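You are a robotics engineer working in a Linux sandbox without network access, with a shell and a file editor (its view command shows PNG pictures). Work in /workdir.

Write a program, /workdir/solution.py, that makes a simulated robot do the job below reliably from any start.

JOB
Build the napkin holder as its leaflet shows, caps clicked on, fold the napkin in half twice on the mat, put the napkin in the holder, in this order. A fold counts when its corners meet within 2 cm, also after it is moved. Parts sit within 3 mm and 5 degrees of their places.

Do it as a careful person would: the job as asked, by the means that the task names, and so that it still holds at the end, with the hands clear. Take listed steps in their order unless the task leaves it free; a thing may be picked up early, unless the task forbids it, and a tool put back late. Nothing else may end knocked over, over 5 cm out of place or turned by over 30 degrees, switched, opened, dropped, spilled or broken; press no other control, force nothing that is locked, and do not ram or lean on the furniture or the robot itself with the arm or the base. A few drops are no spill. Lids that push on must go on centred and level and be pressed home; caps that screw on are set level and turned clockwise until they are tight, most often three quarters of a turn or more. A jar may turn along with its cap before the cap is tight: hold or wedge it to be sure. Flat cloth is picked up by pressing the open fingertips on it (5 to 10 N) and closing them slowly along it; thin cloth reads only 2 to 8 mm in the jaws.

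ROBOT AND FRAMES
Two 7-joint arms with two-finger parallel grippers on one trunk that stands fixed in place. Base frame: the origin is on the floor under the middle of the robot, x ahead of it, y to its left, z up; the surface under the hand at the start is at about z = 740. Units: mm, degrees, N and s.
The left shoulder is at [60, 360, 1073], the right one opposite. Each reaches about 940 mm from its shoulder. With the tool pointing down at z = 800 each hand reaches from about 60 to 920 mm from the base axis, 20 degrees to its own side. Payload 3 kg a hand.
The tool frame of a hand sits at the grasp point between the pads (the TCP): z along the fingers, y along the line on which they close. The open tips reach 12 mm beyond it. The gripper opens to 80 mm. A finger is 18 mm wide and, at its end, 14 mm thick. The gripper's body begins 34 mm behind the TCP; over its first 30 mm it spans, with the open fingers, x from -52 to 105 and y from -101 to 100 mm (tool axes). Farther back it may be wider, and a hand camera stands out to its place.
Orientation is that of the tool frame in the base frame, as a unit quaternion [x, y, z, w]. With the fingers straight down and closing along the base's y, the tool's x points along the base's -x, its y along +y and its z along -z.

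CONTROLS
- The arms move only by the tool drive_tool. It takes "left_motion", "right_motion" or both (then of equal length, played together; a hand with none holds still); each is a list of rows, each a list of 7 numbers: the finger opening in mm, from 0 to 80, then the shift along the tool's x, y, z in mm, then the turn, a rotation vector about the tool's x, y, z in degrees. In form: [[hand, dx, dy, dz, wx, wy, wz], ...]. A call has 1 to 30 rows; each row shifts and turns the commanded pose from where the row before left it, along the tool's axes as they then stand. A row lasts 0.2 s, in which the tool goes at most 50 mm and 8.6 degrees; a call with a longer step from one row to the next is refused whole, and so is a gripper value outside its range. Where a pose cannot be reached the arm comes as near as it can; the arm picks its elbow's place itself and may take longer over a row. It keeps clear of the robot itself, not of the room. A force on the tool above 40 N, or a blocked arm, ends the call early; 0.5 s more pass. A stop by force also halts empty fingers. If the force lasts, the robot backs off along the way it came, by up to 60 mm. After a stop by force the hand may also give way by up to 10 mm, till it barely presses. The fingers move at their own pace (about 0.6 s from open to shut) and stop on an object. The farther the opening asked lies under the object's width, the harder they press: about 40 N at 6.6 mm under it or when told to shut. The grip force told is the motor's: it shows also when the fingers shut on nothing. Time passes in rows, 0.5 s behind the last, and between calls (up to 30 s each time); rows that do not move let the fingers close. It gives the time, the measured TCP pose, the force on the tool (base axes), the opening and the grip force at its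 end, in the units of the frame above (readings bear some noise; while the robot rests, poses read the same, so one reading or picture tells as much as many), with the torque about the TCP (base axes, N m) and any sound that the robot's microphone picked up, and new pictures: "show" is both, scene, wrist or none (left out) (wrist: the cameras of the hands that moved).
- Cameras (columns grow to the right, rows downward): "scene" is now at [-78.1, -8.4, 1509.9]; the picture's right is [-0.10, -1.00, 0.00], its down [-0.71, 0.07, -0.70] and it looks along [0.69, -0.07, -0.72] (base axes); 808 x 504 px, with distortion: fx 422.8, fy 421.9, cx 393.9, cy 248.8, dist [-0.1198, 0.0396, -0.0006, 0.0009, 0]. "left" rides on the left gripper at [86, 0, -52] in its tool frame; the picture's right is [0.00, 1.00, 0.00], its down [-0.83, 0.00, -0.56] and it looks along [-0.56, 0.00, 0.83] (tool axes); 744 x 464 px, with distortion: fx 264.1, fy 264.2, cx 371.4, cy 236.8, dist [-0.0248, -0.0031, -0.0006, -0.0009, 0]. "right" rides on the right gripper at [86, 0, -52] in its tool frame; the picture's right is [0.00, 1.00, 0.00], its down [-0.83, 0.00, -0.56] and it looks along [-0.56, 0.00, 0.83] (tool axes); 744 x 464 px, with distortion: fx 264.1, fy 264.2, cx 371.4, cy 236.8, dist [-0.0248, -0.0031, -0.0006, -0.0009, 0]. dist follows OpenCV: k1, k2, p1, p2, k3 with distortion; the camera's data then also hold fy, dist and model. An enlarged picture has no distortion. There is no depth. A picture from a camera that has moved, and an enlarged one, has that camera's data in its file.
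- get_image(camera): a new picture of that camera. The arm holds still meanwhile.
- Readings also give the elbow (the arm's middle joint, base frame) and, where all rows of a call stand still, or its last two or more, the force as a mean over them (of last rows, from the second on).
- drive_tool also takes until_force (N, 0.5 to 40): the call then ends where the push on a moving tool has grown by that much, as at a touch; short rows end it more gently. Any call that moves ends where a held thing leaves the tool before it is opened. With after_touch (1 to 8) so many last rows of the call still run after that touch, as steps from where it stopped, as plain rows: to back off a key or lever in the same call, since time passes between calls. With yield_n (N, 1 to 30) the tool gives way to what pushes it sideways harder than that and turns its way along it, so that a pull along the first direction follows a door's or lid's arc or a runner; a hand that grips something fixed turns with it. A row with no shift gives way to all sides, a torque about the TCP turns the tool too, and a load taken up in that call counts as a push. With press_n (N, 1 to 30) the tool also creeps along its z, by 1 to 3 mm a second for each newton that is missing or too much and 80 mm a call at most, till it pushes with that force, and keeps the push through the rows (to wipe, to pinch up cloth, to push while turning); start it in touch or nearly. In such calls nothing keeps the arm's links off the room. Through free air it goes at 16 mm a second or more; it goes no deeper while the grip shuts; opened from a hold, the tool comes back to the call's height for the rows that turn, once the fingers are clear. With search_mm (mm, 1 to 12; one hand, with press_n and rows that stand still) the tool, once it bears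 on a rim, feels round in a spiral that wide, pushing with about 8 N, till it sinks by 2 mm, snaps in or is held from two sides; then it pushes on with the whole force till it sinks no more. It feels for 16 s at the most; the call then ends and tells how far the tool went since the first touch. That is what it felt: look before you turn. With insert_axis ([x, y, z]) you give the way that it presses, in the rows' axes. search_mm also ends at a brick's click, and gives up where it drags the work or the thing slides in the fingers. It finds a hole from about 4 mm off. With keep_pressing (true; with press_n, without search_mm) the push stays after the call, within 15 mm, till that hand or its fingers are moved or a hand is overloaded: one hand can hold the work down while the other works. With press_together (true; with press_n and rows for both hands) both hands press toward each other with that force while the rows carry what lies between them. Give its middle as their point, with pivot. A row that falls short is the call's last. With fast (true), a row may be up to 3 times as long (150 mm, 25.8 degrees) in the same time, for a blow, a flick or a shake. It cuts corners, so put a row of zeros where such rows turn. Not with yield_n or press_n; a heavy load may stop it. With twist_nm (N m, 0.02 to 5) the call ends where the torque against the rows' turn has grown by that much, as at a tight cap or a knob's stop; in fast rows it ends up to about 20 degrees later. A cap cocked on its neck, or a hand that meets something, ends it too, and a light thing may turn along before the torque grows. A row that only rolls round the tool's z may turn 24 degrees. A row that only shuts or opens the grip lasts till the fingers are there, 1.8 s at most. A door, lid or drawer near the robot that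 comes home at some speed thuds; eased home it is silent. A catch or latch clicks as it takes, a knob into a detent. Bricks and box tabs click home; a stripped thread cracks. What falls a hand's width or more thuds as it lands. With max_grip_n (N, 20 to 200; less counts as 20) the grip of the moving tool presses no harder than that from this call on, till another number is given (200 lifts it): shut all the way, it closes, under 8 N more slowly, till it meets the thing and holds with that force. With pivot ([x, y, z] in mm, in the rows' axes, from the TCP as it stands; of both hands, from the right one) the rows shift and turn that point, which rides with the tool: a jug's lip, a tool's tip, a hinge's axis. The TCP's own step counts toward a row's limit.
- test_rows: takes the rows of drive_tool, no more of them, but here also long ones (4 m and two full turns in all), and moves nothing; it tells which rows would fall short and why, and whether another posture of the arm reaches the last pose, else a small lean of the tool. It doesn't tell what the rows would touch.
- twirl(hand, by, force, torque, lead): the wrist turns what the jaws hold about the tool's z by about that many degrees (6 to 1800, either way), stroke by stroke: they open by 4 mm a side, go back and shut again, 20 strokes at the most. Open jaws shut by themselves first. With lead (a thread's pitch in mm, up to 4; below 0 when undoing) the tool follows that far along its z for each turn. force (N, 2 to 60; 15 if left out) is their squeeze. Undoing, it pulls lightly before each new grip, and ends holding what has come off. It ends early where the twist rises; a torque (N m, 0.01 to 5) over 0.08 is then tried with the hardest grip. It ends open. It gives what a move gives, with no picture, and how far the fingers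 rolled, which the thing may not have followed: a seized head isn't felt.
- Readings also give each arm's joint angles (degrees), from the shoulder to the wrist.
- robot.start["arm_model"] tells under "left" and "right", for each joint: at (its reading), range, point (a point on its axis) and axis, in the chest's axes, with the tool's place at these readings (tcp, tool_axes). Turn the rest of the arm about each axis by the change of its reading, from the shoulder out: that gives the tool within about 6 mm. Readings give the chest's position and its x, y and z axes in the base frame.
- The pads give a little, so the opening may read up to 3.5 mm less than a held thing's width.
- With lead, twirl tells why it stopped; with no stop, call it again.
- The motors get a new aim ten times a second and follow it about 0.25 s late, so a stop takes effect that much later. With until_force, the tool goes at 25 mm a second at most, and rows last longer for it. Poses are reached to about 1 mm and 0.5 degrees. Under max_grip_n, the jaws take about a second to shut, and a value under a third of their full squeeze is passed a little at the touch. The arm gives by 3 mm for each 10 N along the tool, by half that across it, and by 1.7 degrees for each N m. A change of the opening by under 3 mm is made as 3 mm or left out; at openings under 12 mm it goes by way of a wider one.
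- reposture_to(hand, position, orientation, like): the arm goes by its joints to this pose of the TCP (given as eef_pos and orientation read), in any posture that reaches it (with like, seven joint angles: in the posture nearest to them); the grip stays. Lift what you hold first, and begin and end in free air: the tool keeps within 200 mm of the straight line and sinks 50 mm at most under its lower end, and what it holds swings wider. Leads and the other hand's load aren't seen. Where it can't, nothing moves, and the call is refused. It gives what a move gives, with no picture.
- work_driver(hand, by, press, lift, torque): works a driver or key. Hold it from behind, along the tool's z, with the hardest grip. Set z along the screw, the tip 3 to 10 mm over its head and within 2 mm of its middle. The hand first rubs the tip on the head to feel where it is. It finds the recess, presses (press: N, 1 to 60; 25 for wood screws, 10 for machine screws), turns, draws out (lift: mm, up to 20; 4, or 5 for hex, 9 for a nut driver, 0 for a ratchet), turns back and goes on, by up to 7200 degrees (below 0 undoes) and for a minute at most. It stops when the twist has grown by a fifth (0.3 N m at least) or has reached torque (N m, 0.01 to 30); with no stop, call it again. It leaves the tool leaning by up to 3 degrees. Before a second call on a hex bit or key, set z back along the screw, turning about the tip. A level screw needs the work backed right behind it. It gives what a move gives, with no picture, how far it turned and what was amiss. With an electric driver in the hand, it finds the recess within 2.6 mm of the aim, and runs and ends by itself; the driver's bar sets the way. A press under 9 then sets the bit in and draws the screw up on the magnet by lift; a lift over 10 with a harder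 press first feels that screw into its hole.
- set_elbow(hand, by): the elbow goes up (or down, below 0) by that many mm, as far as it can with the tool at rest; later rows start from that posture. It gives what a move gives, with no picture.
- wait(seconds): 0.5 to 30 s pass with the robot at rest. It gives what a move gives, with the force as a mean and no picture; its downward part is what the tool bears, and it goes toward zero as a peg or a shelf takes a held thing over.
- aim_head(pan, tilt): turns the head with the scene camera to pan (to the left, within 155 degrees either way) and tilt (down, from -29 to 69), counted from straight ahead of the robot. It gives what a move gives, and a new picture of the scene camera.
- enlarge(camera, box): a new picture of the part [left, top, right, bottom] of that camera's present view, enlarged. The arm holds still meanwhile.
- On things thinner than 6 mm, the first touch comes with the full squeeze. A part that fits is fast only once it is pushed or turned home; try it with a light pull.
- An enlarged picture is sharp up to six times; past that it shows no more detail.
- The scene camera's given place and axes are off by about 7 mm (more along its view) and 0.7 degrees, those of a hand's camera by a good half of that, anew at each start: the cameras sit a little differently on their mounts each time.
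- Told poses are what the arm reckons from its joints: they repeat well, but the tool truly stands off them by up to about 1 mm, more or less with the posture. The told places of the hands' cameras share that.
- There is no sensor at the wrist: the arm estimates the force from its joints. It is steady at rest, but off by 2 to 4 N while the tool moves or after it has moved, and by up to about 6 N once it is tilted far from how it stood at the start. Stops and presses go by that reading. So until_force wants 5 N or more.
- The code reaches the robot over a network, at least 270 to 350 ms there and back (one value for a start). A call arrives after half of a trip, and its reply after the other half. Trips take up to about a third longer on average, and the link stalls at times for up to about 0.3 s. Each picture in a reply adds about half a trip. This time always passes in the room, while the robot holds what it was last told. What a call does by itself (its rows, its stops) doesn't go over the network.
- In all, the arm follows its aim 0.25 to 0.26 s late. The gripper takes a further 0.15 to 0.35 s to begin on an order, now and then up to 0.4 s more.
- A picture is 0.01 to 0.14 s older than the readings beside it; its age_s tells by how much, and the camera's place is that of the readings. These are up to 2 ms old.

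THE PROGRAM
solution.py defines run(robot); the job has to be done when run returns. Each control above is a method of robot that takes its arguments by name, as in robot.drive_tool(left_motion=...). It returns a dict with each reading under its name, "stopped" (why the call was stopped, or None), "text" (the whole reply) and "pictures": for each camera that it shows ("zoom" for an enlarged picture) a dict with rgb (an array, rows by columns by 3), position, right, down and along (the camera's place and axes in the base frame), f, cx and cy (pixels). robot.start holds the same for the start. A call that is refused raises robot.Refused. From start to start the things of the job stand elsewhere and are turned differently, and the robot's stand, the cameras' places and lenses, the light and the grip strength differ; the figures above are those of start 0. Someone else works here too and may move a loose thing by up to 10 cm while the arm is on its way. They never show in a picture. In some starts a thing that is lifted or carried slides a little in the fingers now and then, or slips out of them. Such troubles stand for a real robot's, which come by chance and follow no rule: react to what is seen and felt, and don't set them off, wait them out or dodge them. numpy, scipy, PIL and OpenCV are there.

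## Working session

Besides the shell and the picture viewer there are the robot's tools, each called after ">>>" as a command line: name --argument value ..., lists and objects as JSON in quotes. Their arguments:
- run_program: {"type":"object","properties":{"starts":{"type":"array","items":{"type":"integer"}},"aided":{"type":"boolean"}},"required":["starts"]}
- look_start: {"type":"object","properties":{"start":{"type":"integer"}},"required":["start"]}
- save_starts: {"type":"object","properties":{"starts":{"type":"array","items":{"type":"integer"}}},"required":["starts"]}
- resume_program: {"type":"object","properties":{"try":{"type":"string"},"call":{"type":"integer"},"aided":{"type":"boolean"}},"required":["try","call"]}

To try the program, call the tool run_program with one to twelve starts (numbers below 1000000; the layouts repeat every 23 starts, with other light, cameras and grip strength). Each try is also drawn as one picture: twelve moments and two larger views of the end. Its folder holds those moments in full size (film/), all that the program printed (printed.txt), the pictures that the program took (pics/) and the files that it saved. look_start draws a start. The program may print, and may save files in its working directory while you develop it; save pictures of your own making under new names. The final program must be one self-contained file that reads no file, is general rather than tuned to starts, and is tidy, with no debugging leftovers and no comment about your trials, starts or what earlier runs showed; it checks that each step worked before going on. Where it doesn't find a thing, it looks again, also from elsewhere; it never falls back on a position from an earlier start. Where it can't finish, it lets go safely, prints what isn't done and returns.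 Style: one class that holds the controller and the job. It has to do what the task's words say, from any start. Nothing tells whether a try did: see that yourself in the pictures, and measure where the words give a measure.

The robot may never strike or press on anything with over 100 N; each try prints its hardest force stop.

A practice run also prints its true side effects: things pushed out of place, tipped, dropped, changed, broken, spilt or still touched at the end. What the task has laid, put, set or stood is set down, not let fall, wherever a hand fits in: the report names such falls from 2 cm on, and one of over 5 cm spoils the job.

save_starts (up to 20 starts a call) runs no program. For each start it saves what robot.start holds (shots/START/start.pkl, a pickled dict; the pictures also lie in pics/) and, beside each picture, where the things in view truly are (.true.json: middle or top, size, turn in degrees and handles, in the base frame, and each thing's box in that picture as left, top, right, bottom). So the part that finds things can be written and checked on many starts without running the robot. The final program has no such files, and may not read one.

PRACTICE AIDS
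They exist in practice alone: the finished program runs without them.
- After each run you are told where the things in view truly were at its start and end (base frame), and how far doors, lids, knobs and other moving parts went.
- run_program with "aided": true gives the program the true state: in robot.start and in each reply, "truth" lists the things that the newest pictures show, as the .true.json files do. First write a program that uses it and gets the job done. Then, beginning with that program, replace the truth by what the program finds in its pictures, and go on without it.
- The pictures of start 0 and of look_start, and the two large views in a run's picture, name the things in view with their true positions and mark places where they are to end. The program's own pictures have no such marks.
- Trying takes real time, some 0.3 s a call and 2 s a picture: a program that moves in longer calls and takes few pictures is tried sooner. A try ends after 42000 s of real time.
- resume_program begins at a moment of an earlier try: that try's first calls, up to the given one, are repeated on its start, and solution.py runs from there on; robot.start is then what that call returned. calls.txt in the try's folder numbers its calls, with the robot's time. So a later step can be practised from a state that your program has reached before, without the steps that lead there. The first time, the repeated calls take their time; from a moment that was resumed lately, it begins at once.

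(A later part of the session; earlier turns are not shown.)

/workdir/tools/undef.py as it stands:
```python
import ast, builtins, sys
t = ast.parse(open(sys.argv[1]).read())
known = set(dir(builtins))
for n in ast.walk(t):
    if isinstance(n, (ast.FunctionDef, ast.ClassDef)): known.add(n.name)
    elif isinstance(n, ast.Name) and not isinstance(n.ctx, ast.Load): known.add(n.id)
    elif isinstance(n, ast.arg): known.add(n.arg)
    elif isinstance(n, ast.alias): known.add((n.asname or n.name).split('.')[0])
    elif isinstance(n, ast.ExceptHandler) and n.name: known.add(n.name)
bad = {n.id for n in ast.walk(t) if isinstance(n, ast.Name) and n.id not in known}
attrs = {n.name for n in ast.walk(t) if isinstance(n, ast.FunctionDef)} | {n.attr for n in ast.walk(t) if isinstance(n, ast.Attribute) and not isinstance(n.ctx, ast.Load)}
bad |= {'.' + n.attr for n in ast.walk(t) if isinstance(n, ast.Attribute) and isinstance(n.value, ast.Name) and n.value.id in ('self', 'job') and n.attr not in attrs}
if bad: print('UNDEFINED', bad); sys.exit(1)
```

```bash
cd /workdir && cp solution.py fallback3.py && ls runs/264_start534 && ls runs/264_start534/pics | tail -60 && tail -130 runs/264_start534/calls.txt | cut -c1-170
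```

```text
calls.txt
film
film.png
pics
printed.txt
solution.py
278_right.json
278_right.png
281_right.json
281_right.png
283_right.json
283_right.png
285_right.json
285_right.png
287_right.json
287_right.png
289_right.json
289_right.png
291_right.json
291_right.png
293_right.json
293_right.png
295_right.json
295_right.png
298_right.json
298_right.png
300_right.json
300_right.png
302_right.json
302_right.png
304_right.json
304_right.png
306_right.json
306_right.png
308_right.json
308_right.png
310_right.json
310_right.png
312_right.json
312_right.png
314_right.json
314_right.png
317_right.json
317_right.png
319_right.json
319_right.png
321_right.json
321_right.png
323_right.json
323_right.png
325_right.json
325_right.png
327_right.json
327_right.png
329_right.json
329_right.png
331_right.json
331_right.png
333_right.json
333_right.png
335_right.json
335_right.png
338_right.json
338_right.png
340_right.json
340_right.png
169 364.7 s drive_tool
170 365.8 s drive_tool
171 368.9 s drive_tool
172 370.6 s drive_tool
173 372.2 s drive_tool
174 375.4 s drive_tool
175 375.8 s get_image
176 377.5 s drive_tool
177 382.4 s drive_tool
178 383.9 s drive_tool
179 386.4 s drive_tool
180 386.8 s get_image
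181 389.2 s drive_tool
182 389.6 s get_image
183 393.3 s drive_tool
184 393.7 s get_image
185 395.6 s drive_tool
186 399.1 s drive_tool
187 400.9 s drive_tool
188 403.2 s drive_tool
189 406.0 s drive_tool
190 406.4 s get_image
191 408.6 s drive_tool
192 409.0 s get_image
193 410.3 s drive_tool
194 413.1 s drive_tool
195 414.6 s drive_tool
196 416.4 s drive_tool
197 418.9 s drive_tool
198 419.2 s get_image
199 421.6 s drive_tool
200 422.0 s get_image
201 424.8 s drive_tool
202 425.2 s get_image
203 427.5 s drive_tool
204 427.9 s get_image
205 430.7 s drive_tool
206 431.1 s get_image
207 433.5 s drive_tool
208 433.9 s get_image
209 436.8 s drive_tool
210 437.2 s get_image
211 439.5 s drive_tool
212 439.9 s get_image
213 442.7 s drive_tool
214 443.2 s get_image
215 445.5 s drive_tool
216 446.0 s get_image
217 448.8 s drive_tool
218 449.2 s get_image
219 451.6 s drive_tool
220 452.0 s get_image
221 454.8 s drive_tool
222 455.2 s get_image
223 457.6 s drive_tool
224 458.0 s get_image
225 460.8 s drive_tool
226 461.1 s get_image
227 463.5 s drive_tool
228 463.9 s get_image
229 466.7 s drive_tool
230 467.1 s get_image
231 469.5 s drive_tool
232 469.9 s get_image
233 472.6 s drive_tool
234 473.2 s get_image
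235 475.5 s drive_tool
236 475.9 s get_image
237 478.7 s drive_tool
238 479.1 s get_image
239 481.4 s drive_tool
240 481.8 s get_image
241 484.7 s drive_tool
242 485.1 s get_image
243 487.5 s drive_tool
244 487.9 s get_image
245 490.9 s drive_tool
246 491.3 s get_image
247 493.6 s drive_tool
248 494.1 s get_image
249 496.8 s drive_tool
250 497.2 s get_image
251 499.7 s drive_tool
252 500.1 s get_image
253 502.9 s drive_tool
254 503.3 s get_image
255 505.7 s drive_tool
256 506.1 s get_image
257 509.0 s drive_tool
258 509.5 s get_image
259 511.8 s drive_tool
260 512.2 s get_image
261 515.0 s drive_tool
262 515.4 s get_image
263 517.7 s drive_tool
264 518.2 s get_image
265 521.2 s drive_tool
266 521.6 s get_image
267 524.1 s drive_tool
268 524.5 s get_image
269 527.2 s drive_tool
270 527.6 s get_image
271 530.0 s drive_tool
272 530.4 s get_image
273 533.2 s drive_tool
274 533.5 s get_image
275 535.9 s drive_tool
276 536.3 s get_image
277 539.2 s drive_tool
278 539.5 s get_image
279 542.0 s drive_tool
280 542.4 s get_image
281 545.3 s drive_tool
282 545.6 s get_image
283 548.0 s drive_tool
284 548.4 s get_image
285 551.2 s drive_tool
286 551.7 s get_image
287 554.1 s drive_tool
288 554.5 s get_image
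289 557.2 s drive_tool
290 557.6 s get_image
291 560.0 s drive_tool
292 560.4 s get_image
293 563.1 s drive_tool
294 563.5 s get_image
295 565.8 s drive_tool
296 566.2 s get_image
297 571.6 s drive_tool
298 573.2 s reposture_to
```

View /workdir/runs/264_start534/film.png

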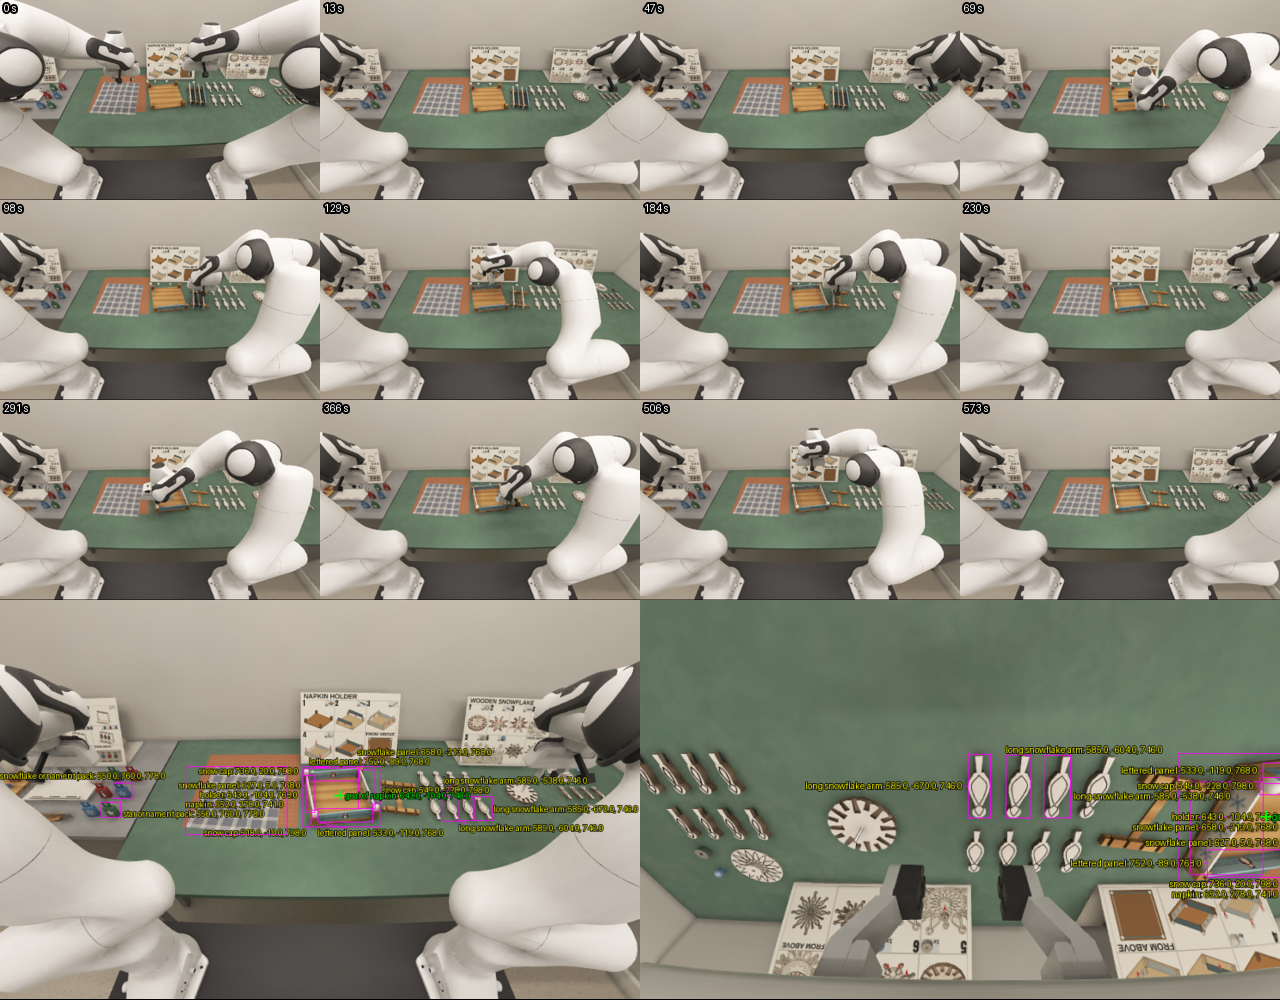

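```bash
cd /workdir && cat src/32_build.py
```

```text
    # ------------------------------------------------------------ building the holder

    def plan_panel(self, panels, sides):
        """The hand, panel, grasp and seat that leave the most room."""
        options = []
        for panel in panels:
            obstacles = self.obstacles(but=panel, above=panel[2, 3])
            for hand, lean in itertools.product(HANDS, (0, 12, -12)):
                grasp = tool((-19, 0, 32), 0, lean)

                def cost(pose):
                    effort = strain(hand, pose @ grasp)
                    return effort + crowding(pose @ grasp, 16, obstacles) / 10 if effort < np.inf else effort
                source = min((panel @ end for end in ENDS), key=cost)
                side, seat = min(((side, slot_frame(side) @ end) for side in sides for end in ENDS),
                                 key=lambda pair: cost(self.holder @ pair[1]))
                total = cost(source) + cost(self.holder @ seat) + abs(lean) / 2
                options.append((total, hand, source, grasp, side, seat))
        total, *best = min(options, key=lambda option: option[0])
        if total == np.inf:
            raise Trouble('no panel can be brought to its slots')
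        return best

    def slot_in(self, hand, seat):
        """Rolls the panel so that one bottom edge leads, slides that edge into both slots, rights the panel and
        lowers it. The loose holder gives way to the panel and so lines up with it."""
        inward = np.sign(apply(inverse(self.holder @ seat), shoulder(hand))[1])
        edge = frame((0, inward * PANEL_THICK / 2, 0))

        def entering(along, aside, depth, roll):
            lead = frame((along, inward * aside, POST_TOP - FLOOR - depth), turn((-inward * roll, 0, 0)))
            return seat @ lead @ inverse(edge)

        def locate_held(view, pose):
            pose, support = track(dict(view, covered=view['body']), panel_outline(whole=True), pose, (1.2, 0.8, 1, 0.4), tilt=0.4)
            if support < 0.55:
                raise Misfit('the panel has shifted in the fingers')
            return pose

        above = entering(0, 0.8, -9, 15)
        holder = self.line_up(hand, panel_box, above, locate_held)
        grasp = inverse(self.held[hand])
        self.settle(hand, holder @ above @ grasp, 0.7)
        stages = [(0, 0.8, -2, 15), (0, 0.8, 2.2, 15), (3, 0.8, 2.6, 15), (3, 0.8, 2.6, 15), (-3, 0.8, 3, 15), (-3, 0.8, 3, 15),
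                  (-1.5, 3, 3.6, 15), (-1.5, 5, 4.2, 15), (-1.5, 5, 4.5, 10), (-1.5, 4.5, 7, 4), (-1.5, 4.5, 12, 0)]
        self.move({hand: [holder @ entering(*stage) @ grasp for stage in stages]}, step=1.5, tolerance=10)
        home = (holder @ seat @ grasp)[2, 3]
        self.drive({hand: [raised(self.pose(hand), home - 1.5)]}, step=4, until_force=10)
        if self.pose(hand)[2, 3] > home + 2:
            raise Misfit("the panel doesn't go into its slots")

    def regrip_panel(self, hand, grasp):
        """Stands the held panel on the holder's floor, which levels it, and takes it anew."""
        self.held[hand] = inverse(grasp)
        panel = self.set_down(hand)
        self.loosen(hand, 14)
        self.move({hand: [panel @ grasp]}, step=3)
        view = self.look(hand)
        panel, support = track(dict(view, covered=view['body']), panel_outline(whole=True), panel, (10, 2, 0.5, 1))
        panel = levelled(panel, TABLE + FLOOR)
        if support > 0.55:
            self.move({hand: [panel @ grasp]}, step=3, tolerance=1.5)
        self.take(hand, panel, (3, 8))
        self.rise([hand], 850)

    def plan_stray(self, panel):
        """The hand, the panel's pose and the grasp with which to take a fallen panel:
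        by its faces if it still stands on edge, else by its long edges near one end."""
        obstacles, options = self.obstacles(above=apply(panel, [(-PANEL_HALF, 0, 0), (PANEL_HALF, 0, 0)])[:, 2].min()), []
        grasps = [(0, 18, tool((-x, 0, 32), 0)) for x in (19, 50, -20)]
        grasps += [(5, 54, tool((x, face * 9.5, PANEL_HIGH / 2), 180, 90, -90 * face)) for x in (80, 60, 40) for face in (1, -1)]
        for hand, end, (effort, opening, grasp) in itertools.product(HANDS, ENDS, grasps):
            pose = panel @ end @ grasp
            lean = norm(yaw_and_lean(pose)[1])
            if lean < 50:
                effort += (lean / 20) ** 2 + strain(hand, pose) + crowding(pose, opening, obstacles) / 3
                options.append((effort, hand, panel @ end, grasp, opening))
        effort, *best = min(options, key=lambda option: option[0], default=(np.inf,))
        if effort == np.inf:
            raise Trouble("the hands can't get at the fallen panel")
        return best

    def hand_over(self, giver, taker):
        """Passes a panel that one hand holds by its long edges to the other hand, which takes it by its faces."""
        given = inverse(self.held[giver])
        grasp = tool((given[0, 3] - 100, 0, 32), 0)
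        stances = [frame((x, 0, 930), spin(yaw) @ turn((45 * np.sign(given[1, 3]), 0, 0))) for x in (480, 540) for yaw in range(0, 360, 20)]
        panel = min((pose for pose in stances if SIDE[giver] * (pose @ given)[1, 2] < -0.6),
                    key=lambda pose: strain(giver, pose @ given) + strain(taker, pose @ grasp))
        self.grip[taker] = 36.0
        self.travel({giver: panel @ given}, step=25)
        self.travel({taker: panel @ grasp @ frame((0, 0, -170))})
        self.move({taker: [panel @ grasp @ frame((0, 0, -40))]}, step=20)
        self.move({taker: [panel @ grasp]}, step=8, until_force=12)
        self.take(taker, panel, (3, 8))
        self.set_grip([giver], 60)
        del self.held[giver]
        self.move({giver: [self.pose(giver) @ frame((0, 0, -170))]}, step=15)
        self.park(giver)

    def stand_up(self, panel):
        """Takes a fallen panel and stands it on the holder's floor, unless it stands already. Returns its pose."""
        ground = self.ground(panel[:3, 3])
        if panel[2, 2] > 0.996 and abs(panel[2, 3] - ground[2]) < 5:
            return levelled(panel, ground[2])
        hand, panel, grasp, opening = self.plan_stray(panel)
        flat, goal = opening > PANEL_HIGH, panel @ grasp
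        self.make_room_for(hand)
        self.grip[hand] = float(opening)
        self.travel({hand: goal @ frame((0, 0, -70))})
        self.move({hand: [goal @ frame((0, 0, -20))]}, step=10, tolerance=2)
        self.drive({hand: [goal @ frame((0, 0, 3 * flat))]}, step=2, until_force=7)
        self.take(hand, panel, (35, 42) if flat else (3, 8))
        self.rise([hand], TRAVEL)
        if flat:
            giver, hand = sorted(HANDS, key=lambda other: other != hand)
            self.hand_over(giver, hand)
        panel = self.set_down(hand)
        self.let_go(hand)
        return panel

    def fit_panel(self, colour, sides):
        def locate(view, pose):
            found, support = track(view, panel_outline(), pose, (6, 4, 0.5, 1.5))
            if support < 0.8 or panel_colour(view, found) != colour:
                self.doubts.append(pose[:3, 3])
                raise Trouble(f"the {colour} panel isn't where it was")
            return levelled(found, pose[2, 3])

        self.measure_holder('right')
        panels = self.panels_in_rack(colour, len(sides))
        stray = self.find_stray(colour) if len(panels) < len(sides) else None
        if stray is not None:
            panels = [self.stand_up(stray)]
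        if not panels:
            self.doubts.clear()
            raise Trouble(f'no {colour} panel is found')
        hand, source, grasp, side, seat = self.plan_panel(panels, sides)
        self.pick(hand, source, locate, grasp, 18, (3, 8))
        for attempt in itertools.count():
            try:
                self.slot_in(hand, seat)
                break
            except Misfit:
                if attempt == 3:
                    raise
                self.regrip_panel(hand, grasp)
        self.let_go(hand)
        self.seated.add(side)
        self.loose_panels, self.doubts = [], []

    def plan_cap(self):
        """The hand, cap, grasp, corner and seat to go on with. Caps that are hard to get at go first, and so do the
        near posts. The seat is None if the cap has to go by way of the holder's floor, for another hand or grasp."""
        styles = list(itertools.product(HANDS, (0, 12, -12, 18, -18, 24, -24), (0, 3)))

        def ways_at(place, obstacles):
            ways, obstacles = {}, obstacles[norm(obstacles - place) < 260]
            for hand, lean, higher in styles:
                grasp = tool((0, 0, 14.3 + abs(lean) / 9 + higher), 0, lean)
                poses = (frame(place, spin(yaw)) for yaw in range(-180, 180, 10))
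                efforts = [(strain(hand, pose @ grasp) + abs(twist(hand, pose @ grasp) - 45) / 200, pose) for pose in poses]
                cost, pose = cheapest(efforts, lambda pose: crowding(pose @ grasp, 34, obstacles), enough=36)
                if pose is not None:
                    ways[hand, lean, higher] = (cost + abs(lean) / 8 + higher / 2, pose, grasp)
            return ways

        picks = [ways_at(cap[:3, 3], self.obstacles(but=cap, above=cap[2, 3])) for cap in self.loose_caps]
        options = []
        for corner in set(range(4)) - self.capped:
            post = (self.holder @ cap_frame(corner))[:3, 3]
            for placing, (effort, seat, _) in ways_at(post, self.obstacles(above=TABLE + PEG_TOP)).items():
                for ways in filter(None, picks):
                    hardness = min(20, *(way[0] for way in ways.values()))
                    options += [(cost + effort + 80 * (taking != placing) + 0.03 * post[0] - 1.5 * hardness,
                                 taking[0], source, grasp, corner, inverse(self.holder) @ seat if taking == placing else None)
                                for taking, (cost, source, grasp) in ways.items()]
        if not options:
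            raise Trouble('no cap can be brought to a post')
        return min(options, key=lambda option: option[0])[1:]

    def locate_cap(self, view, pose):
        """The cap's pose in a close view, which also tells whether it has fallen over."""
        if pose[2, 2] < 0.5:
            lying, support = track(view, lying_cap_outline, pose @ inverse(ON_ITS_SIDE), (4, 4, 0.3, 5))
            if support > 0.75:
                return lying @ ON_ITS_SIDE
        middle = apply(pose, (0, 0, CAP_HIGH / 2))
        caps = self.caps_in(view, middle[:2], 30, fallen=True)
        if not caps:
            self.doubts.append(middle)
            raise Trouble("the cap isn't where it was")
        cap = min(caps, key=lambda cap: norm(cap[:3, 3] - pose[:3, 3]))
        if cap[:3, 2] @ pose[:3, 2] < 0.9:
            self.fallen_cap = cap if cap[2, 2] < 0.5 else None
            raise Trouble("the cap isn't turned as it seemed to be")
        return cap if cap[2, 2] < 0.5 else frame(cap[:3, 3], pose[:3, :3])

    def stand_cap_up(self):
        """Takes the fallen cap with the fingers leaning toward its open end, leans them the other way and sets it down
        in front of the holder, where it tips onto its rim. They can lean farther where that lifts the camera.
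        A cap with no room at its sides is taken by its ends and only laid there, with its dome toward the robot."""
        cap, self.fallen_cap = self.fallen_cap, None
        lying = cap @ inverse(ON_ITS_SIDE)
        self.loose_caps = [other for other in self.loose_caps if norm(other[:2, 3] - lying[:2, 3]) > 15]
        obstacles = self.obstacles(above=lying[2, 3])
        grasps = [(((90 - lean - back) / 12) ** 2, tool((-4.5, 0, CAP_RADIUS), yaw, lean, 180), 3.5 + abs(lean) / 8, yaw, back)
                  for yaw, most, back in ((0, 44, 28), (180, 28, 44)) for lean in range(most, -30, -8)]
        grasps += [(60, tool((0, 0, CAP_RADIUS), yaw, lean, 90), 6, yaw, 0) for yaw in (90, 270) for lean in (0, 24, -24)]
        options = []
        for hand, (effort, grasp, short, yaw, back) in itertools.product(HANDS, grasps):
            pose = lying @ grasp @ frame((0, 0, -short))
            options.append((effort + strain(hand, pose) + crowding(pose, 34, obstacles), hand, pose, yaw, back))
        cost, hand, pose, yaw, back = min(options, key=lambda option: option[0])
        if cost == np.inf:
            self.bumps = []
            raise Trouble("the hands can't get at the fallen cap")
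        self.pick(hand, cap, self.locate_cap, inverse(cap) @ pose, 34, (17, 24))
        place, obstacles = vec(max(self.holder[0, 3] - 215, TABLE_FRONT + 45), self.holder[1, 3], TABLE + 18), self.obstacles()
        goals = [((not back) * abs(toward - 180) / 10, tool(place, yaw + toward, back, toward)) for toward in range(0, 360, 20)]
        _, goal = min(goals, key=lambda pair: pair[0] + strain(hand, pair[1]) + crowding(pair[1], 36, obstacles))
        self.travel({hand: shifted(goal, (0, 0, 25))})
        self.drive({hand: [shifted(goal, (0, 0, -6))]}, step=3, until_force=8)
        self.let_go(hand)

    def fit_cap(self):
        if self.fallen_cap is not None:
            return self.stand_cap_up()
        self.measure_holder('right')
        self.see_caps()
        if not self.loose_caps:
            self.doubts.clear()
        hand, source, grasp, corner, seat = self.plan_cap()
        self.pick(hand, source, self.locate_cap, grasp, 34, (17, 24))
        self.held[hand][1, 3] = 0
        if seat is None:
            return self.free_hands()
        snaps = self.snaps
        self.set_on_peg(hand, seat)
        self.let_go(hand)
        self.capped.add(corner)
        if self.snaps > snaps:
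            self.clicked.add(corner)

    def set_on_peg(self, hand, seat):
        """Lowers the held cap over the peg with a light push. If it bears on the peg's top, it feels round in a spiral."""
        def locate_held(view, pose):
            found, _ = track(dict(view, covered=view['body']), cap_outline, pose, (12, 0.8, 0.5, 0))
            seen, expected = (project(view, apply(cap, (0, 0, CAP_HIGH / 2))) for cap in (found, pose))
            if norm(seen - expected) > 8:
                raise Misfit('the cap has shifted in the fingers')
            return pose

        above, grasp = seat @ frame((0, 0, 13)), inverse(self.held[hand])
        for _ in range(3):
            holder = self.line_up(hand, cap_box, above, locate_held)
            self.settle(hand, holder @ above @ grasp, 0.7)
            home = (holder @ seat @ grasp)[2, 3]
            for radius in (2.5, 4.5, None):
                self.drive({hand: [raised(self.pose(hand), home - 1.5)]}, step=1.5, until_force=7)
                touch = self.pose(hand)
                if touch[2, 3] < home + 3.5:
                    return
                if radius:
                    turns = np.arange(0, radius, 0.09)
                    self.drive({hand: [shifted(touch, heading(400 * t) * t - (0, 0, 1.8)) for t in turns]}, step=5)
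            self.rise([hand], 850)
        raise Misfit("the cap doesn't go over its peg")

    def click_on(self):
        """Presses on the top of a cap that sits on its peg, with the shut fingertips, till it clicks."""
        corner, snaps = min(self.capped - self.clicked), self.snaps
        hand = min(HANDS, key=lambda hand: norm((self.holder @ cap_frame(corner))[:3, 3] - shoulder(hand)) + 60 * SIDE[hand])
        self.make_room_for(hand)
        self.grip[hand] = 0.0
        for force in (27, 35, 37):
            top = apply(self.holder @ cap_frame(corner), (0, 0, CAP_HIGH))
            obstacles = self.obstacles(above=top[2])
            poses = (leaning(hand, top, yaw) @ frame((0, 0, -12)) for yaw in range(-180, 180, 30))
            touching = min(poses, key=lambda pose: norm(yaw_and_lean(pose)[1]) + strain(hand, pose) + crowding(pose, 0, obstacles))
            self.travel({hand: shifted(touching, (0, 0, 30))})
            view = self.look(hand)
            if self.track_holder(view) is None or norm(apply(self.holder @ cap_frame(corner), (0, 0, CAP_HIGH)) - top) > 5:
                self.measure_holder(hand)
                continue
            cap, support = track(view, cap_outline, self.holder @ cap_frame(corner), (2.5, 2.5, 2, 0))
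            if support + stands_out_white(view, cap) < 1.1:
                self.capped.remove(corner)
                raise Trouble("the cap isn't on its peg")
            touching = shifted(touching, apply(self.holder @ cap_frame(corner), (0, 0, CAP_HIGH)) - top)
            push = unit(touching[:3, 2] + (0, 0, -1))
            self.move({hand: [shifted(touching, (0, 0, 8))]}, step=8, tolerance=1.5)
            self.drive({hand: [touching, shifted(touching, push * (0.5 * force + 1))]}, step=1.2, until_force=force)
            self.rise([hand], 850)
            if self.snaps > snaps:
                return self.clicked.add(corner)
        raise Trouble("the cap doesn't click on")

    def build(self):
        for colour, sides in (('blue', {1, 3}), ('white', {0, 2})):
            self.persist(lambda: self.fit_panel(colour, sides - self.seated), lambda: sides <= self.seated, 12)
        self.persist(lambda: self.click_on() if self.capped - self.clicked else self.fit_cap(), lambda: len(self.clicked) == 4, 32)
```

```bash
cd /workdir && cat src/30_job.py
```

```text
# ---------------------------------------------------------------- the job

class Trouble(Exception):
    """A step didn't work."""


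class Misfit(Trouble):
    """A part is still held, but doesn't sit in the fingers as it should or doesn't go in."""


class NapkinJob:
    def __init__(self, robot):
        self.robot = robot
        self.reading = dict(robot.start)
        self.grip = dict.fromkeys(HANDS, 80.0)
        self.mount = {}
        self.cast = dict.fromkeys(HANDS + ('scene',), np.zeros(2))
        self.holder = self.leaflet = self.rack = self.fallen_cap = self.mat = self.napkin = None
        self.seated, self.capped, self.clicked = set(), set(), set()
        self.loose_panels, self.loose_caps, self.doubts, self.bumps = [], [], [], []
        self.held, self.snaps = {}, 0
        self.folds, self.tidy_folds, self.misses, self.stowed = 0, 0, 0, False
        self.crease = self.open_side = np.zeros(3)

    # ------------------------------------------------------------ moving

    def call(self, control, **arguments):
        reply = getattr(self.robot, control)(**arguments)
        self.reading.update(reply)
        self.snaps += 'snap' in str(reply.get('heard'))
        return reply

    def pose(self, hand):
        return frame(self.reading[hand + '_eef_pos'], Rotation.from_quat(self.reading[hand + '_orientation']).as_matrix())

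    def width(self, hand):
        return self.reading[hand + '_width']

    def drive(self, ways, step=40.0, opening=None, **options):
        """Moves the hands in step with each other through their lists of poses, and the jaws to `opening` meanwhile."""
        points = {hand: [way_point(hand, self.pose(hand))] for hand in ways}
        count = 0
        for goals in zip(*ways.values()):
            legs = {hand: way_point(hand, goal) - points[hand][-1] for hand, goal in zip(ways, goals)}
            rows = 1 + int(max(max(norm(leg[:3]) / step, (abs(leg[3]) + norm(leg[4:])) / 8) for leg in legs.values()))
            for hand, leg in legs.items():
                points[hand] += [points[hand][-1] + leg * k / rows for k in range(1, rows + 1)]
            count += rows
        openings = {hand: np.linspace(self.grip[hand], self.grip[hand] if opening is None else opening, count + 1)[1:] for hand in ways}
        self.grip.update({hand: float(openings[hand][-1]) for hand in ways})
        for first in range(0, count, 30):
            motions = {hand + '_motion': motion_rows(points[hand][first:first + 31], openings[hand][first:]) for hand in ways}
            reply = self.call('drive_tool', **motions, **options)
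            if reply['stopped']:
                break
        return reply

    def move(self, ways, step=40.0, tolerance=4.0, **options):
        """Like drive, but the hands have to get there. Cloth that settles in the jaws doesn't stop them."""
        for _ in range(3):
            stopped = self.drive(ways, step, **options)['stopped']
            if stopped and (self.held or 'left the tool' not in stopped):
                raise Trouble(f'a move was stopped: {stopped}')
            misfits = np.max([[misfit(self.pose(hand), goal) for goal in way] for hand, way in ways.items()], axis=0)
            ways = {hand: way[misfits[:, 0].argmin() if stopped else -1:] for hand, way in ways.items()}
            if misfits[-1].max() < tolerance:
                return
        if np.any(misfits[-1] > (tolerance + 4, tolerance + 2)):
            raise Trouble('a hand fell short of its goal')

    def travel(self, goals, **options):
        """Takes the hands up, across and down to their goals."""
        ways = {}
        for hand, goal in goals.items():
            start = self.pose(hand)
            low = TRAVEL if norm(start[:2, 3] - goal[:2, 3]) > 30 or misfit(start, goal)[1] > 10 else 0
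            ways[hand] = [raised(start, max(start[2, 3], low)), raised(goal, max(goal[2, 3], low)), goal]
        self.move(ways, **options)

    def hold_still(self, hands, rows=1, **options):
        return self.call('drive_tool', **{hand + '_motion': [[self.grip[hand]] + [0] * 6] * rows for hand in hands}, **options)

    def set_grip(self, hands, opening):
        self.grip.update(dict.fromkeys(hands, float(opening)))
        self.hold_still(hands, 2)

    def rise(self, hands, z=HOVER):
        """Draws the hands straight up, slowly at first."""
        low = [hand for hand in hands if self.pose(hand)[2, 3] < z - 5]
        if low:
            self.move({hand: [raised(self.pose(hand), z)] for hand in low}, step=15)

    def swing_elbow(self, hand, swing):
        """Gives the arm a posture with the upper arm turned outward by about this angle; the tool ends where it is."""
        angles, pose = self.reading[hand + '_joint angles'], self.pose(hand)
        if angles[1] < 0 or not -20 < angles[2] - swing < 40:
            inward = -SIDE[hand] * bearing(pose[:3, 3] - shoulder(hand))
            like = (inward - 0.7 * swing, 35, swing, angles[3], -0.6 * swing, angles[5], twist(hand, pose) - 45 + 0.4 * swing)
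            with contextlib.suppress(self.robot.Refused):
                self.call('reposture_to', hand=hand, position=self.reading[hand + '_eef_pos'],
                          orientation=self.reading[hand + '_orientation'], like=[float(angle) for angle in like])

    def park(self, *hands):
        rests = {hand: tool((480, 700 * SIDE[hand], 1020), 0) for hand in hands}
        away = {hand: rest for hand, rest in rests.items() if misfit(self.pose(hand), rest)[0] > 20}
        if away:
            self.travel(away)
        for hand in away:
            self.swing_elbow(hand, 15)

    def make_room_for(self, hand):
        self.park(*(other for other in HANDS if other != hand))

    # ------------------------------------------------------------ looking

    def look(self, camera):
        picture = self.call('get_image', camera=camera)['pictures'][camera]
        tint = tints(picture['rgb'])
        self.cast[camera] = colour_cast(tint, self.cast[camera])
        tint[..., :2] -= self.cast[camera]
        view = dict(picture, tint=tint, smooth=cv2.GaussianBlur(np.float32(picture['rgb']), (0, 0), 0.6),
                    camera=nudged(camera_pose(picture), self.mount.get(camera, np.zeros(6))),
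                    covered=np.zeros(tint.shape[:2], np.float32))
        if camera == 'scene':
            return view
        view.update(tool=self.pose(camera), opening=self.width(camera))
        view = masked(view, moved_boxes(view['tool'], grown(hand_boxes(0)[6:7], 4)))
        view['body'] = view['covered']
        return masked(view, moved_boxes(view['tool'], grown(finger_boxes(view['opening']), 4)))

    def views(self, hand, point, yaw=0.0, heights=(930, 1060)):
        """Views of a place from above, then from higher up and from either side."""
        self.make_room_for(hand)
        for aside, z in [(0, z) for z in heights] + [(130, heights[-1]), (-130, heights[-1])]:
            place = at(point, z) + spin(yaw) @ (0.3 * (865 - z), aside, 0)
            self.travel({hand: within_reach(hand, tool(place, yaw))})
            yield self.look(hand)

    def overviews(self):
        """Views of the table from the head, with the hands out of the way."""
        self.park(*HANDS)
        for pan, tilt in ((0, 47), (-22, 50), (22, 50), (0, 60)):
            self.call('aim_head', pan=pan, tilt=tilt)
            yield self.look('scene')

    def track_holder(self, view, spans=(8, 8, 2, 0.4)):
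        """The holder's pose in this view if it is about where it was, else None."""
        pose, support = track(view, holder_outline(self.seated, self.capped), self.holder, spans, tilt=0.3)
        if support < 0.72:
            return None
        self.holder = levelled(pose, TABLE)
        return frame(pose[:3, 3], self.holder[:3, :3])

    def spot_holder(self, view):
        """Takes the holder's rough place from a view that shows it anywhere."""
        rough = find_holder(view)
        if rough is not None:
            before = 0 if self.holder is None else yaw_of(self.holder)
            self.holder = frame(rough[:3, 3], spin(before + wrap(yaw_of(rough) - before, 90)))
        return rough is not None

    def follow_holder(self, view):
        """Whether this view shows the holder, where it was or elsewhere. Its place is then taken from the view."""
        before = self.holder
        if self.track_holder(view, (8, 8, 2, 2)) is not None:
            return True
        if self.spot_holder(view) and self.track_holder(view, (20, 20, 2, 4)) is not None:
            return True
        self.holder = before
        return False

    def holder_has_moved(self, view):
        """Whether this view shows the holder elsewhere. Only then is its place taken from the view."""
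        before = self.holder
        if self.follow_holder(view) and np.greater(misfit(before, self.holder), (7, 3)).any():
            return True
        self.holder = before
        return False

    def measure_holder(self, hand):
        """Looks at the holder from above; the first time, this also calibrates the hand's camera."""
        self.make_room_for(hand)
        for attempt in range(5):
            if self.holder is None or attempt in (2, 4):
                if not any(self.spot_holder(view) for view in self.overviews()):
                    break
            yaw = wrap(yaw_of(self.holder), 90)
            view = next(self.views(hand, self.holder[:3, 3], yaw, heights=(930 if attempt != 1 else 1000,)))
            if hand in self.mount and self.follow_holder(view):
                return view
            if self.spot_holder(view) and hand not in self.mount:
                mount, pose, support = calibrate(view, self.holder, holder_outline(self.seated, self.capped))
                if support > 0.75 and norm(pose[:2, 3] - view['tool'][:2, 3]) < 180:
                    self.mount[hand], self.holder = mount, levelled(pose, TABLE)
                    return dict(view, camera=nudged(view['camera'], mount))
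        raise Trouble("the holder isn't found")

    def built_boxes(self):
        """The holder with what is on it so far."""
        parts = [panel_box(slot_frame(side)) for side in self.seated] + [cap_box(cap_frame(k)) for k in self.capped]
        return moved_boxes(self.holder, holder_boxes() + parts)

    def leaflet_boxes(self):
        if self.leaflet is None:
            return []
        return [box(self.leaflet @ frame((-3, 0, 0), turn((0, 27, 0))), (0, 1), (-500, 400), (0, 200))]

    def obstacles(self, but=None, above=TABLE):
        """Points on everything over this height that the hands have to keep clear of."""
        boxes = self.built_boxes() + self.leaflet_boxes() + self.bumps
        boxes += [panel_box(pose) for _, pose in self.loose_panels if pose is not but]
        boxes += [cap_box(pose) for pose in self.loose_caps if pose is not but]
        points = surface_points(boxes)
        return points[points[:, 2] > above + 1]

    def ground(self, place):
        """The point on the table or on the holder's floor at this place."""
        return at(place, TABLE + FLOOR * (np.abs(apply(inverse(self.holder), place)[:2]).max() < BASE_HALF))

    def survey(self):
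        """Finds the holder, which way its grain runs, and the leaflet that stands behind it."""
        for hand in HANDS:
            view = self.measure_holder(hand)
        if not grain_runs_along_x(view, self.holder):
            self.holder = self.holder @ frame((0, 0, 0), spin(90))
        self.see_caps()

    def see_panels(self, view):
        """Lists the panels that stand in the rack, as this view shows them."""
        view = masked(view, grown(self.built_boxes(), 3) + self.leaflet_boxes())
        found = []
        for colour in ('blue', 'white'):
            for rough in find_panels(view, colour, view['tool'][:2, 3], 260)[:5]:
                pose, support = track(view, panel_outline(), rough, (8, 3, 1, 2))
                doubted = any(norm(pose[:2, 3] - place[:2]) < 12 for place in self.doubts)
                if support > 0.85 and panel_colour(view, pose) == colour and not doubted:
                    found.append((colour, levelled(pose, TABLE + RACK_FLOOR)))
        self.loose_panels = found

    def panels_in_rack(self, colour, wanted):
        """Looks till it sees so many panels of this colour in the rack, and for the rack too if need be."""
        for attempt in range(2):
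            if self.rack is None or attempt:
                near = self.holder[:2, 3] - (0, 200)
                spotted = (find_panels(masked(view, grown(self.built_boxes(), 25)), colour, near, (250, 300))
                           for view in self.overviews())
                self.rack = next((poses[0][:3, 3] for poses in spotted if poses), at(near, TABLE))
            for view in self.views('right', self.rack, heights=(910, 1000)):
                self.see_panels(view)
                panels = [pose for name, pose in self.loose_panels if name == colour]
                if len(panels) >= wanted:
                    self.rack = np.mean([pose[:3, 3] for _, pose in self.loose_panels], axis=0)
                    return panels
        return panels

    def search(self):
        """For each of several places near the holder: the place, and views of it from all round."""
        for shift in ((0, -60, 0), (0, -260, 0), (-170, -100, 0), (0, 140, 0), (170, -100, 0)):
            place = self.holder[:3, 3] + shift
            yaws = bearing(place - shoulder('right')) + vec(-70, 45, 160)
            yield place, [next(self.views('right', place, yaw, heights=(1030,))) for yaw in yaws]

    def find_stray(self, colour):
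        """The pose of a panel that is neither in the rack nor in its slots."""
        known = grown(self.built_boxes()[1:] + [panel_box(pose) for _, pose in self.loose_panels], 2)
        panels = (find_fallen_panel([masked(view, known) for view in views], colour, place) for place, views in self.search())
        return next((panel for panel in panels if panel is not None), None)

    def caps_in(self, view, middle, half, fallen=False):
        """The caps that stand on the table or on the holder's floor in this part of a view,
        and if asked those that lie on their side."""
        view = masked(view, grown(self.built_boxes()[1:], 1))
        guesses = [(cap_outline, np.eye(4), 0, 0)] + [(lying_cap_outline, ON_ITS_SIDE, yaw, 15) for yaw in range(0, 360 * fallen, 30)]
        found = []
        for rough in find_caps(view, middle, half):
            fits = []
            for outline, posture, yaw, span in guesses:
                pose, support = track(view, outline, frame(self.ground(rough), spin(yaw)), (6, 6, 0.3, span))
                fits.append((support - 0.05 * bool(span), levelled(pose, self.ground(pose[:3, 3])[2]) @ posture))
            support, pose = max(fits, key=lambda pair: pair[0])
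            if all(norm(rough[:2] - place[:2]) > 15 for place in self.doubts):
                found.append((support + stands_out_white(view, pose), pose))
        return distinct([pose for score, pose in sorted(found, key=lambda pair: -pair[0]) if score > 1.62], 15)

    def see_caps(self):
        """Lists the loose caps, and notes where the leaflet stands."""
        middle, wanted = self.holder[:3, 3] + (130, 0, 0), 4 - len(self.capped)
        self.loose_caps = []
        for view in self.views('right', middle, heights=(950, 1040)):
            leaflet = find_leaflet(view, middle)
            self.leaflet = self.leaflet if leaflet is None else leaflet
            self.loose_caps = distinct(self.loose_caps + self.caps_in(view, middle[:2] - (50, 0), (280, 400)), 15)[:wanted]
            if len(self.loose_caps) == wanted and self.leaflet is not None:
                break
        if not self.loose_caps:
            caps = (cap for place, views in self.search() for view in views for cap in self.caps_in(view, place[:2], 240, fallen=True))
            self.loose_caps = [frame(self.ground(apply(cap, (0, 0, CAP_HIGH / 2)))) for cap in itertools.islice(caps, 1)]

    # ------------------------------------------------------------ handling parts

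    def pick(self, hand, part, locate, grasp, opening, widths):
        """Takes the part that stands at this pose. `locate(view, pose)` gives its pose in a close view,
        `grasp` is the tool's pose on the part, and `widths` what the jaws should then read.
        Where the fingertips bump into something, the next try keeps clear."""
        self.make_room_for(hand)
        self.grip[hand] = float(opening)
        for _ in range(4):
            self.travel({hand: raised(part @ grasp, HOVER)})
            part = locate(self.look(hand), part)
            if misfit(self.pose(hand), raised(part @ grasp, HOVER))[0] < 6:
                break
        else:
            raise Trouble("the part doesn't stay where it is")
        goal = part @ grasp
        self.move({hand: [raised(goal, 822)]}, step=10, tolerance=1.5)
        try:
            self.move({hand: [goal]}, step=10, tolerance=1.5, until_force=9)
        except Trouble:
            self.bumps += moved_boxes(shifted(self.pose(hand), (0, 0, -10)), finger_boxes(opening)[::3])
            raise
        self.take(hand, part, widths)
        self.rise([hand], 850)

    def take(self, hand, part, widths):
        """Shuts the jaws on the part at this pose, which should read between these widths."""
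        opening, held = self.grip[hand], inverse(self.pose(hand)) @ part
        self.set_grip([hand], 0)
        if not widths[0] < self.width(hand) < widths[1]:
            self.set_grip([hand], opening)
            raise Trouble('the jaws missed the part')
        self.held[hand], self.bumps = held, []

    def set_down(self, hand):
        """Lowers the held part till it bears on the middle of the holder's floor, askew to the walls. Returns its pose."""
        self.rise([hand], TRAVEL)
        grasp = inverse(self.held[hand])
        stances = [frame((0, 0, FLOOR), spin(side + skew)) @ grasp for side in range(0, 360, 90) for skew in (-25, 25)]
        stance = min(stances, key=lambda pose: strain(hand, self.holder @ pose) + misfit(self.pose(hand), self.holder @ pose)[1] / 100)
        for _ in range(3):
            goal = self.holder @ stance
            self.travel({hand: shifted(goal, (0, 0, 100))})
            if self.track_holder(self.look(hand), (8, 8, 2, 2)) is None:
                self.measure_holder(hand)
            if misfit(goal, self.holder @ stance)[0] < 10:
                break
        self.move({hand: [shifted(goal, (0, 0, 45))]}, step=15)
        self.drive({hand: [shifted(goal, (0, 0, -8))]}, step=3, until_force=10)
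        return goal @ self.held[hand]

    def line_up(self, hand, shape, above, locate_held):
        """Brings the held part to the pose `above` on the holder, by pictures that show both.
        Returns the holder's pose as the last picture shows it."""
        hover = 30
        for _ in range(10):
            self.travel({hand: shifted(self.holder @ above, (0, 0, hover)) @ inverse(self.held[hand])}, step=40 if hover else 12)
            view = self.look(hand)
            self.held[hand] = inverse(view['tool']) @ locate_held(view, view['tool'] @ self.held[hand])
            view = masked(view, grown([shape(view['tool'] @ self.held[hand])], 1))
            holder = self.track_holder(view) if hover else self.track_holder(view, (2.5, 2.5, 1, 0.2))
            if holder is None:
                self.rise([hand], TRAVEL)
                self.measure_holder(hand)
                hover = 30
            elif hover:
                hover = 0
            else:
                return holder
        raise Misfit("the part can't be lined up with the holder")

    def settle(self, hand, goal, tolerance):
        """Corrects the tool till it stands this close to the goal, sideways."""
        for _ in range(6):
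            if norm(self.pose(hand)[:2, 3] - goal[:2, 3]) < tolerance:
                break
            self.drive({hand: [goal]}, step=10)

    def loosen(self, hand, opening):
        """Takes the load off the tool, then opens the jaws."""
        for _ in range(4):
            push = self.reading[hand + '_contact_force'][2]
            if push < 5:
                break
            self.drive({hand: [shifted(self.pose(hand), (0, 0, 0.3 * push))]}, step=2)
        self.set_grip([hand], opening)
        del self.held[hand]

    def let_go(self, hand):
        self.loosen(hand, self.width(hand) + 14)
        self.rise([hand], 850)

    def free_hands(self):
        """Sets down whatever the hands still hold, and lifts them clear."""
        for hand in list(self.held):
            try:
                if self.width(hand) > 3:
                    self.set_down(hand)
                    self.let_go(hand)
            except Trouble as trouble:
                print(trouble)
        self.held.clear()
        holding = list(filter(self.holds_cloth, HANDS))
        if holding:
            self.drive({hand: [raised(self.pose(hand), TABLE + 24)] for hand in holding}, step=12, until_force=10)
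            self.set_grip(holding, 36)
        self.rise(HANDS, TRAVEL)

    def persist(self, step, done, tries):
        """Repeats a step till it is done."""
        for attempt in range(tries + 1):
            try:
                if done():
                    return
                if attempt < tries:
                    step()
            except (Trouble, self.robot.Refused) as trouble:
                print(trouble)
                self.free_hands()
        raise Trouble('a step failed again and again')
```

```bash
cd /workdir && ls runs/264_start534/pics/*.png | xargs -n1 basename | tr '\n' ' '; sed -n 95,170p runs/264_start534/calls.txt | tr '\n' ';'; cat dev.sh; cat dev/u6.py; ls dev tools
```

```text
000_left.png 000_right.png 000_scene.png 007_scene.png 008_scene.png 011_left.png 017_right.png 019_right.png 022_right.png 026_scene.png 027_scene.png 029_right.png 032_right.png 040_right.png 042_right.png 053_right.png 055_right.png 058_right.png 066_right.png 068_right.png 077_right.png 080_right.png 082_right.png 084_right.png 092_right.png 094_right.png 104_right.png 106_right.png 108_right.png 111_right.png 118_right.png 120_right.png 130_right.png 133_right.png 139_left.png 146_left.png 148_left.png 160_right.png 166_right.png 168_right.png 170_right.png 178_right.png 180_right.png 182_right.png 190_right.png 192_right.png 195_right.png 201_right.png 203_right.png 211_right.png 217_right.png 219_right.png 221_right.png 227_right.png 230_right.png 236_right.png 238_right.png 240_right.png 242_right.png 245_right.png 247_right.png 249_right.png 251_right.png 253_right.png 255_right.png 257_right.png 259_right.png 262_right.png 264_right.png 266_right.png 268_right.png 270_right.png 272_right.png 274_right.png 276_right.png 278_right.png 281_right.png 283_right.png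 285_right.png 287_right.png 289_right.png 291_right.png 293_right.png 295_right.png 298_right.png 300_right.png 302_right.png 304_right.png 306_right.png 308_right.png 310_right.png 312_right.png 314_right.png 317_right.png 319_right.png 321_right.png 323_right.png 325_right.png 327_right.png 329_right.png 331_right.png 333_right.png 335_right.png 338_right.png 340_right.png 95 199.0 s get_image;96 200.3 s drive_tool;97 207.2 s drive_tool;98 208.6 s drive_tool;99 211.2 s drive_tool;100 212.4 s drive_tool;101 214.1 s drive_tool;102 216.0 s drive_tool;103 218.1 s drive_tool;104 218.5 s get_image;105 220.8 s drive_tool;106 221.2 s get_image;107 227.4 s drive_tool;108 228.6 s drive_tool;109 230.5 s reposture_to;110 237.3 s drive_tool;111 237.7 s get_image;112 239.4 s drive_tool;113 242.9 s drive_tool;114 245.3 s drive_tool;115 247.7 s drive_tool;116 251.2 s drive_tool;117 251.5 s get_image;118 253.8 s drive_tool;119 254.2 s get_image;120 255.6 s drive_tool;121 258.0 s drive_tool;122 264.5 s drive_tool;123 266.5 s drive_tool;124 267.5 s drive_tool;125 269.3 s drive_tool;126 270.8 s drive_tool;127 276.1 s drive_tool;128 283.0 s drive_tool;129 283.4 s get_image;130 285.1 s drive_tool;131 289.9 s drive_tool;132 291.3 s drive_tool;133 297.2 s drive_tool;134 297.7 s get_image;135 300.2 s drive_tool;136 300.6 s get_image;137 304.4 s drive_tool;138 304.7 s get_image;139 306.5 s drive_tool;140 310.0 s drive_tool;141 311.7 s drive_tool;142 313.3 s drive_tool;143 315.4 s drive_tool;144 317.8 s drive_tool;145 318.2 s get_image;146 320.6 s drive_tool;147 321.1 s get_image;148 325.4 s drive_tool;149 325.8 s get_image;150 327.5 s drive_tool;151 331.1 s drive_tool;152 332.8 s drive_tool;153 334.4 s drive_tool;154 337.3 s drive_tool;155 340.3 s drive_tool;156 340.7 s get_image;157 343.2 s drive_tool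;158 343.6 s get_image;159 347.2 s drive_tool;160 347.6 s get_image;161 349.3 s drive_tool;162 352.9 s drive_tool;163 354.5 s drive_tool;164 356.9 s drive_tool;165 360.1 s drive_tool;166 360.6 s get_image;167 362.8 s drive_tool;168 363.3 s get_image;169 364.7 s drive_tool;170 365.8 s drive_tool;#!/bin/bash
cd /workdir; cat src/*.py dev/spy.py "$@" > solution.py; python tools/undef.py solution.py
def main(job):
    restore(job, '261_start501', 203); job.grip = dict.fromkeys(HANDS, 50.0)
    l, r = (job.pose(h)[:3, 3] for h in HANDS); grip = frame(at((l + r) / 2, TABLE), spin(bearing(l - r) - 90)); half = norm(l - r) / 2
    W = lambda: '/'.join('%.1f f%.0f' % (job.width(h), job.reading[h + '_finger_force']) for h in HANDS)
    def shot():
        for h in HANDS: job.call('enlarge', camera=h, box=[232, 235, 512, 415])
    shot(); job.gather(HANDS, 38); shot(); job.gather(HANDS, 26); shot(); job.gather(HANDS, 0); shot(); print(W())
    job.move_pair([(grip, 0, 36)], half, step=8); shot(); print(W())
dev:
arch.py
c1.py
cloth.py
e1.py
e10.py
e11.py
e12.py
e13.py
e2.py
e3.py
e4.py
e5.py
e6.py
e7.py
e8.py
e9.py
h1.py
lay.py
lib.py
m1.py
m2.py
m3.py
m4.py
m5.py
m6.py
nap.py
p.py
q.py
queue.txt
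r1.py
r2.py
r3.py
r4.py
r5.py
r6.py
r7.py
r7_keep.py
r8.py
r9.py
results.txt
s1.py
s2.py
s3.py
s4.py
s5.py
s6.py
s7.py
s8.py
spy.py
u1.py
u2.py
u3.py
u4.py
u5.py
u6.py
x1.py
x10.py
x11.py
x12.py
x13.py
x14.py
x15.py
x16.py
x17.py
x18.py
x19.py
x2.py
x20.py
x21.py
x22.py
x23.py
x24.py
x25.py
x26.py
x27.py
x28.py
x29.py
x3.py
x30.py
x4.py
x5.py
x6.py
x7.py
x8.py
x9.py
xl.py
xm.py
y1.py
y2.py
y3.py
z1.py
z2.py
z3.py
z4.py

tools:
allv.py
cam.py
capchk.pkl
caps.py
colors.py
cp2.py
data.py
e.py
e1.py
e2.py
ed.py
en.py
eo.py
events.py
ex.py
ex2.py
f2.py
fc.py
flat.pkl
fz.py
grid.py
gw.py
hist.py
hv.py
hv2.py
lay.py
lc.py
lt.py
mounts.pkl
naps.py
napv.py
np.py
off.py
pl.py
plan.py
pp.py
rd.py
replay.py
ro.py
ro2.py
ro3.py
sc.py
sheet.py
shots.py
st.py
st1.py
st2.py
sum.py
summ.sh
t1.py
t10.py
t11.py
t12.py
t13.py
t14.py
t15.py
t16.py
t2.py
t20.py
t21.py
t22.py
t23.py
t24.py
t25.py
t26.py
t27.py
t28.py
t29.py
t3.py
t30.py
t304.py
t31.py
t32.py
t33.py
t34.py
t35.py
t36.py
t37.py
t38.py
t39.py
t4.py
t40.py
t5.py
t6.py
t7.py
t8.py
t9.py
th.py
tilt.py
touch.py
ts.py
ts2.py
ts3.py
ts4.py
ts5.py
undef.py
vis.py
ww.py
zm.py
zs.py
zz.py
```

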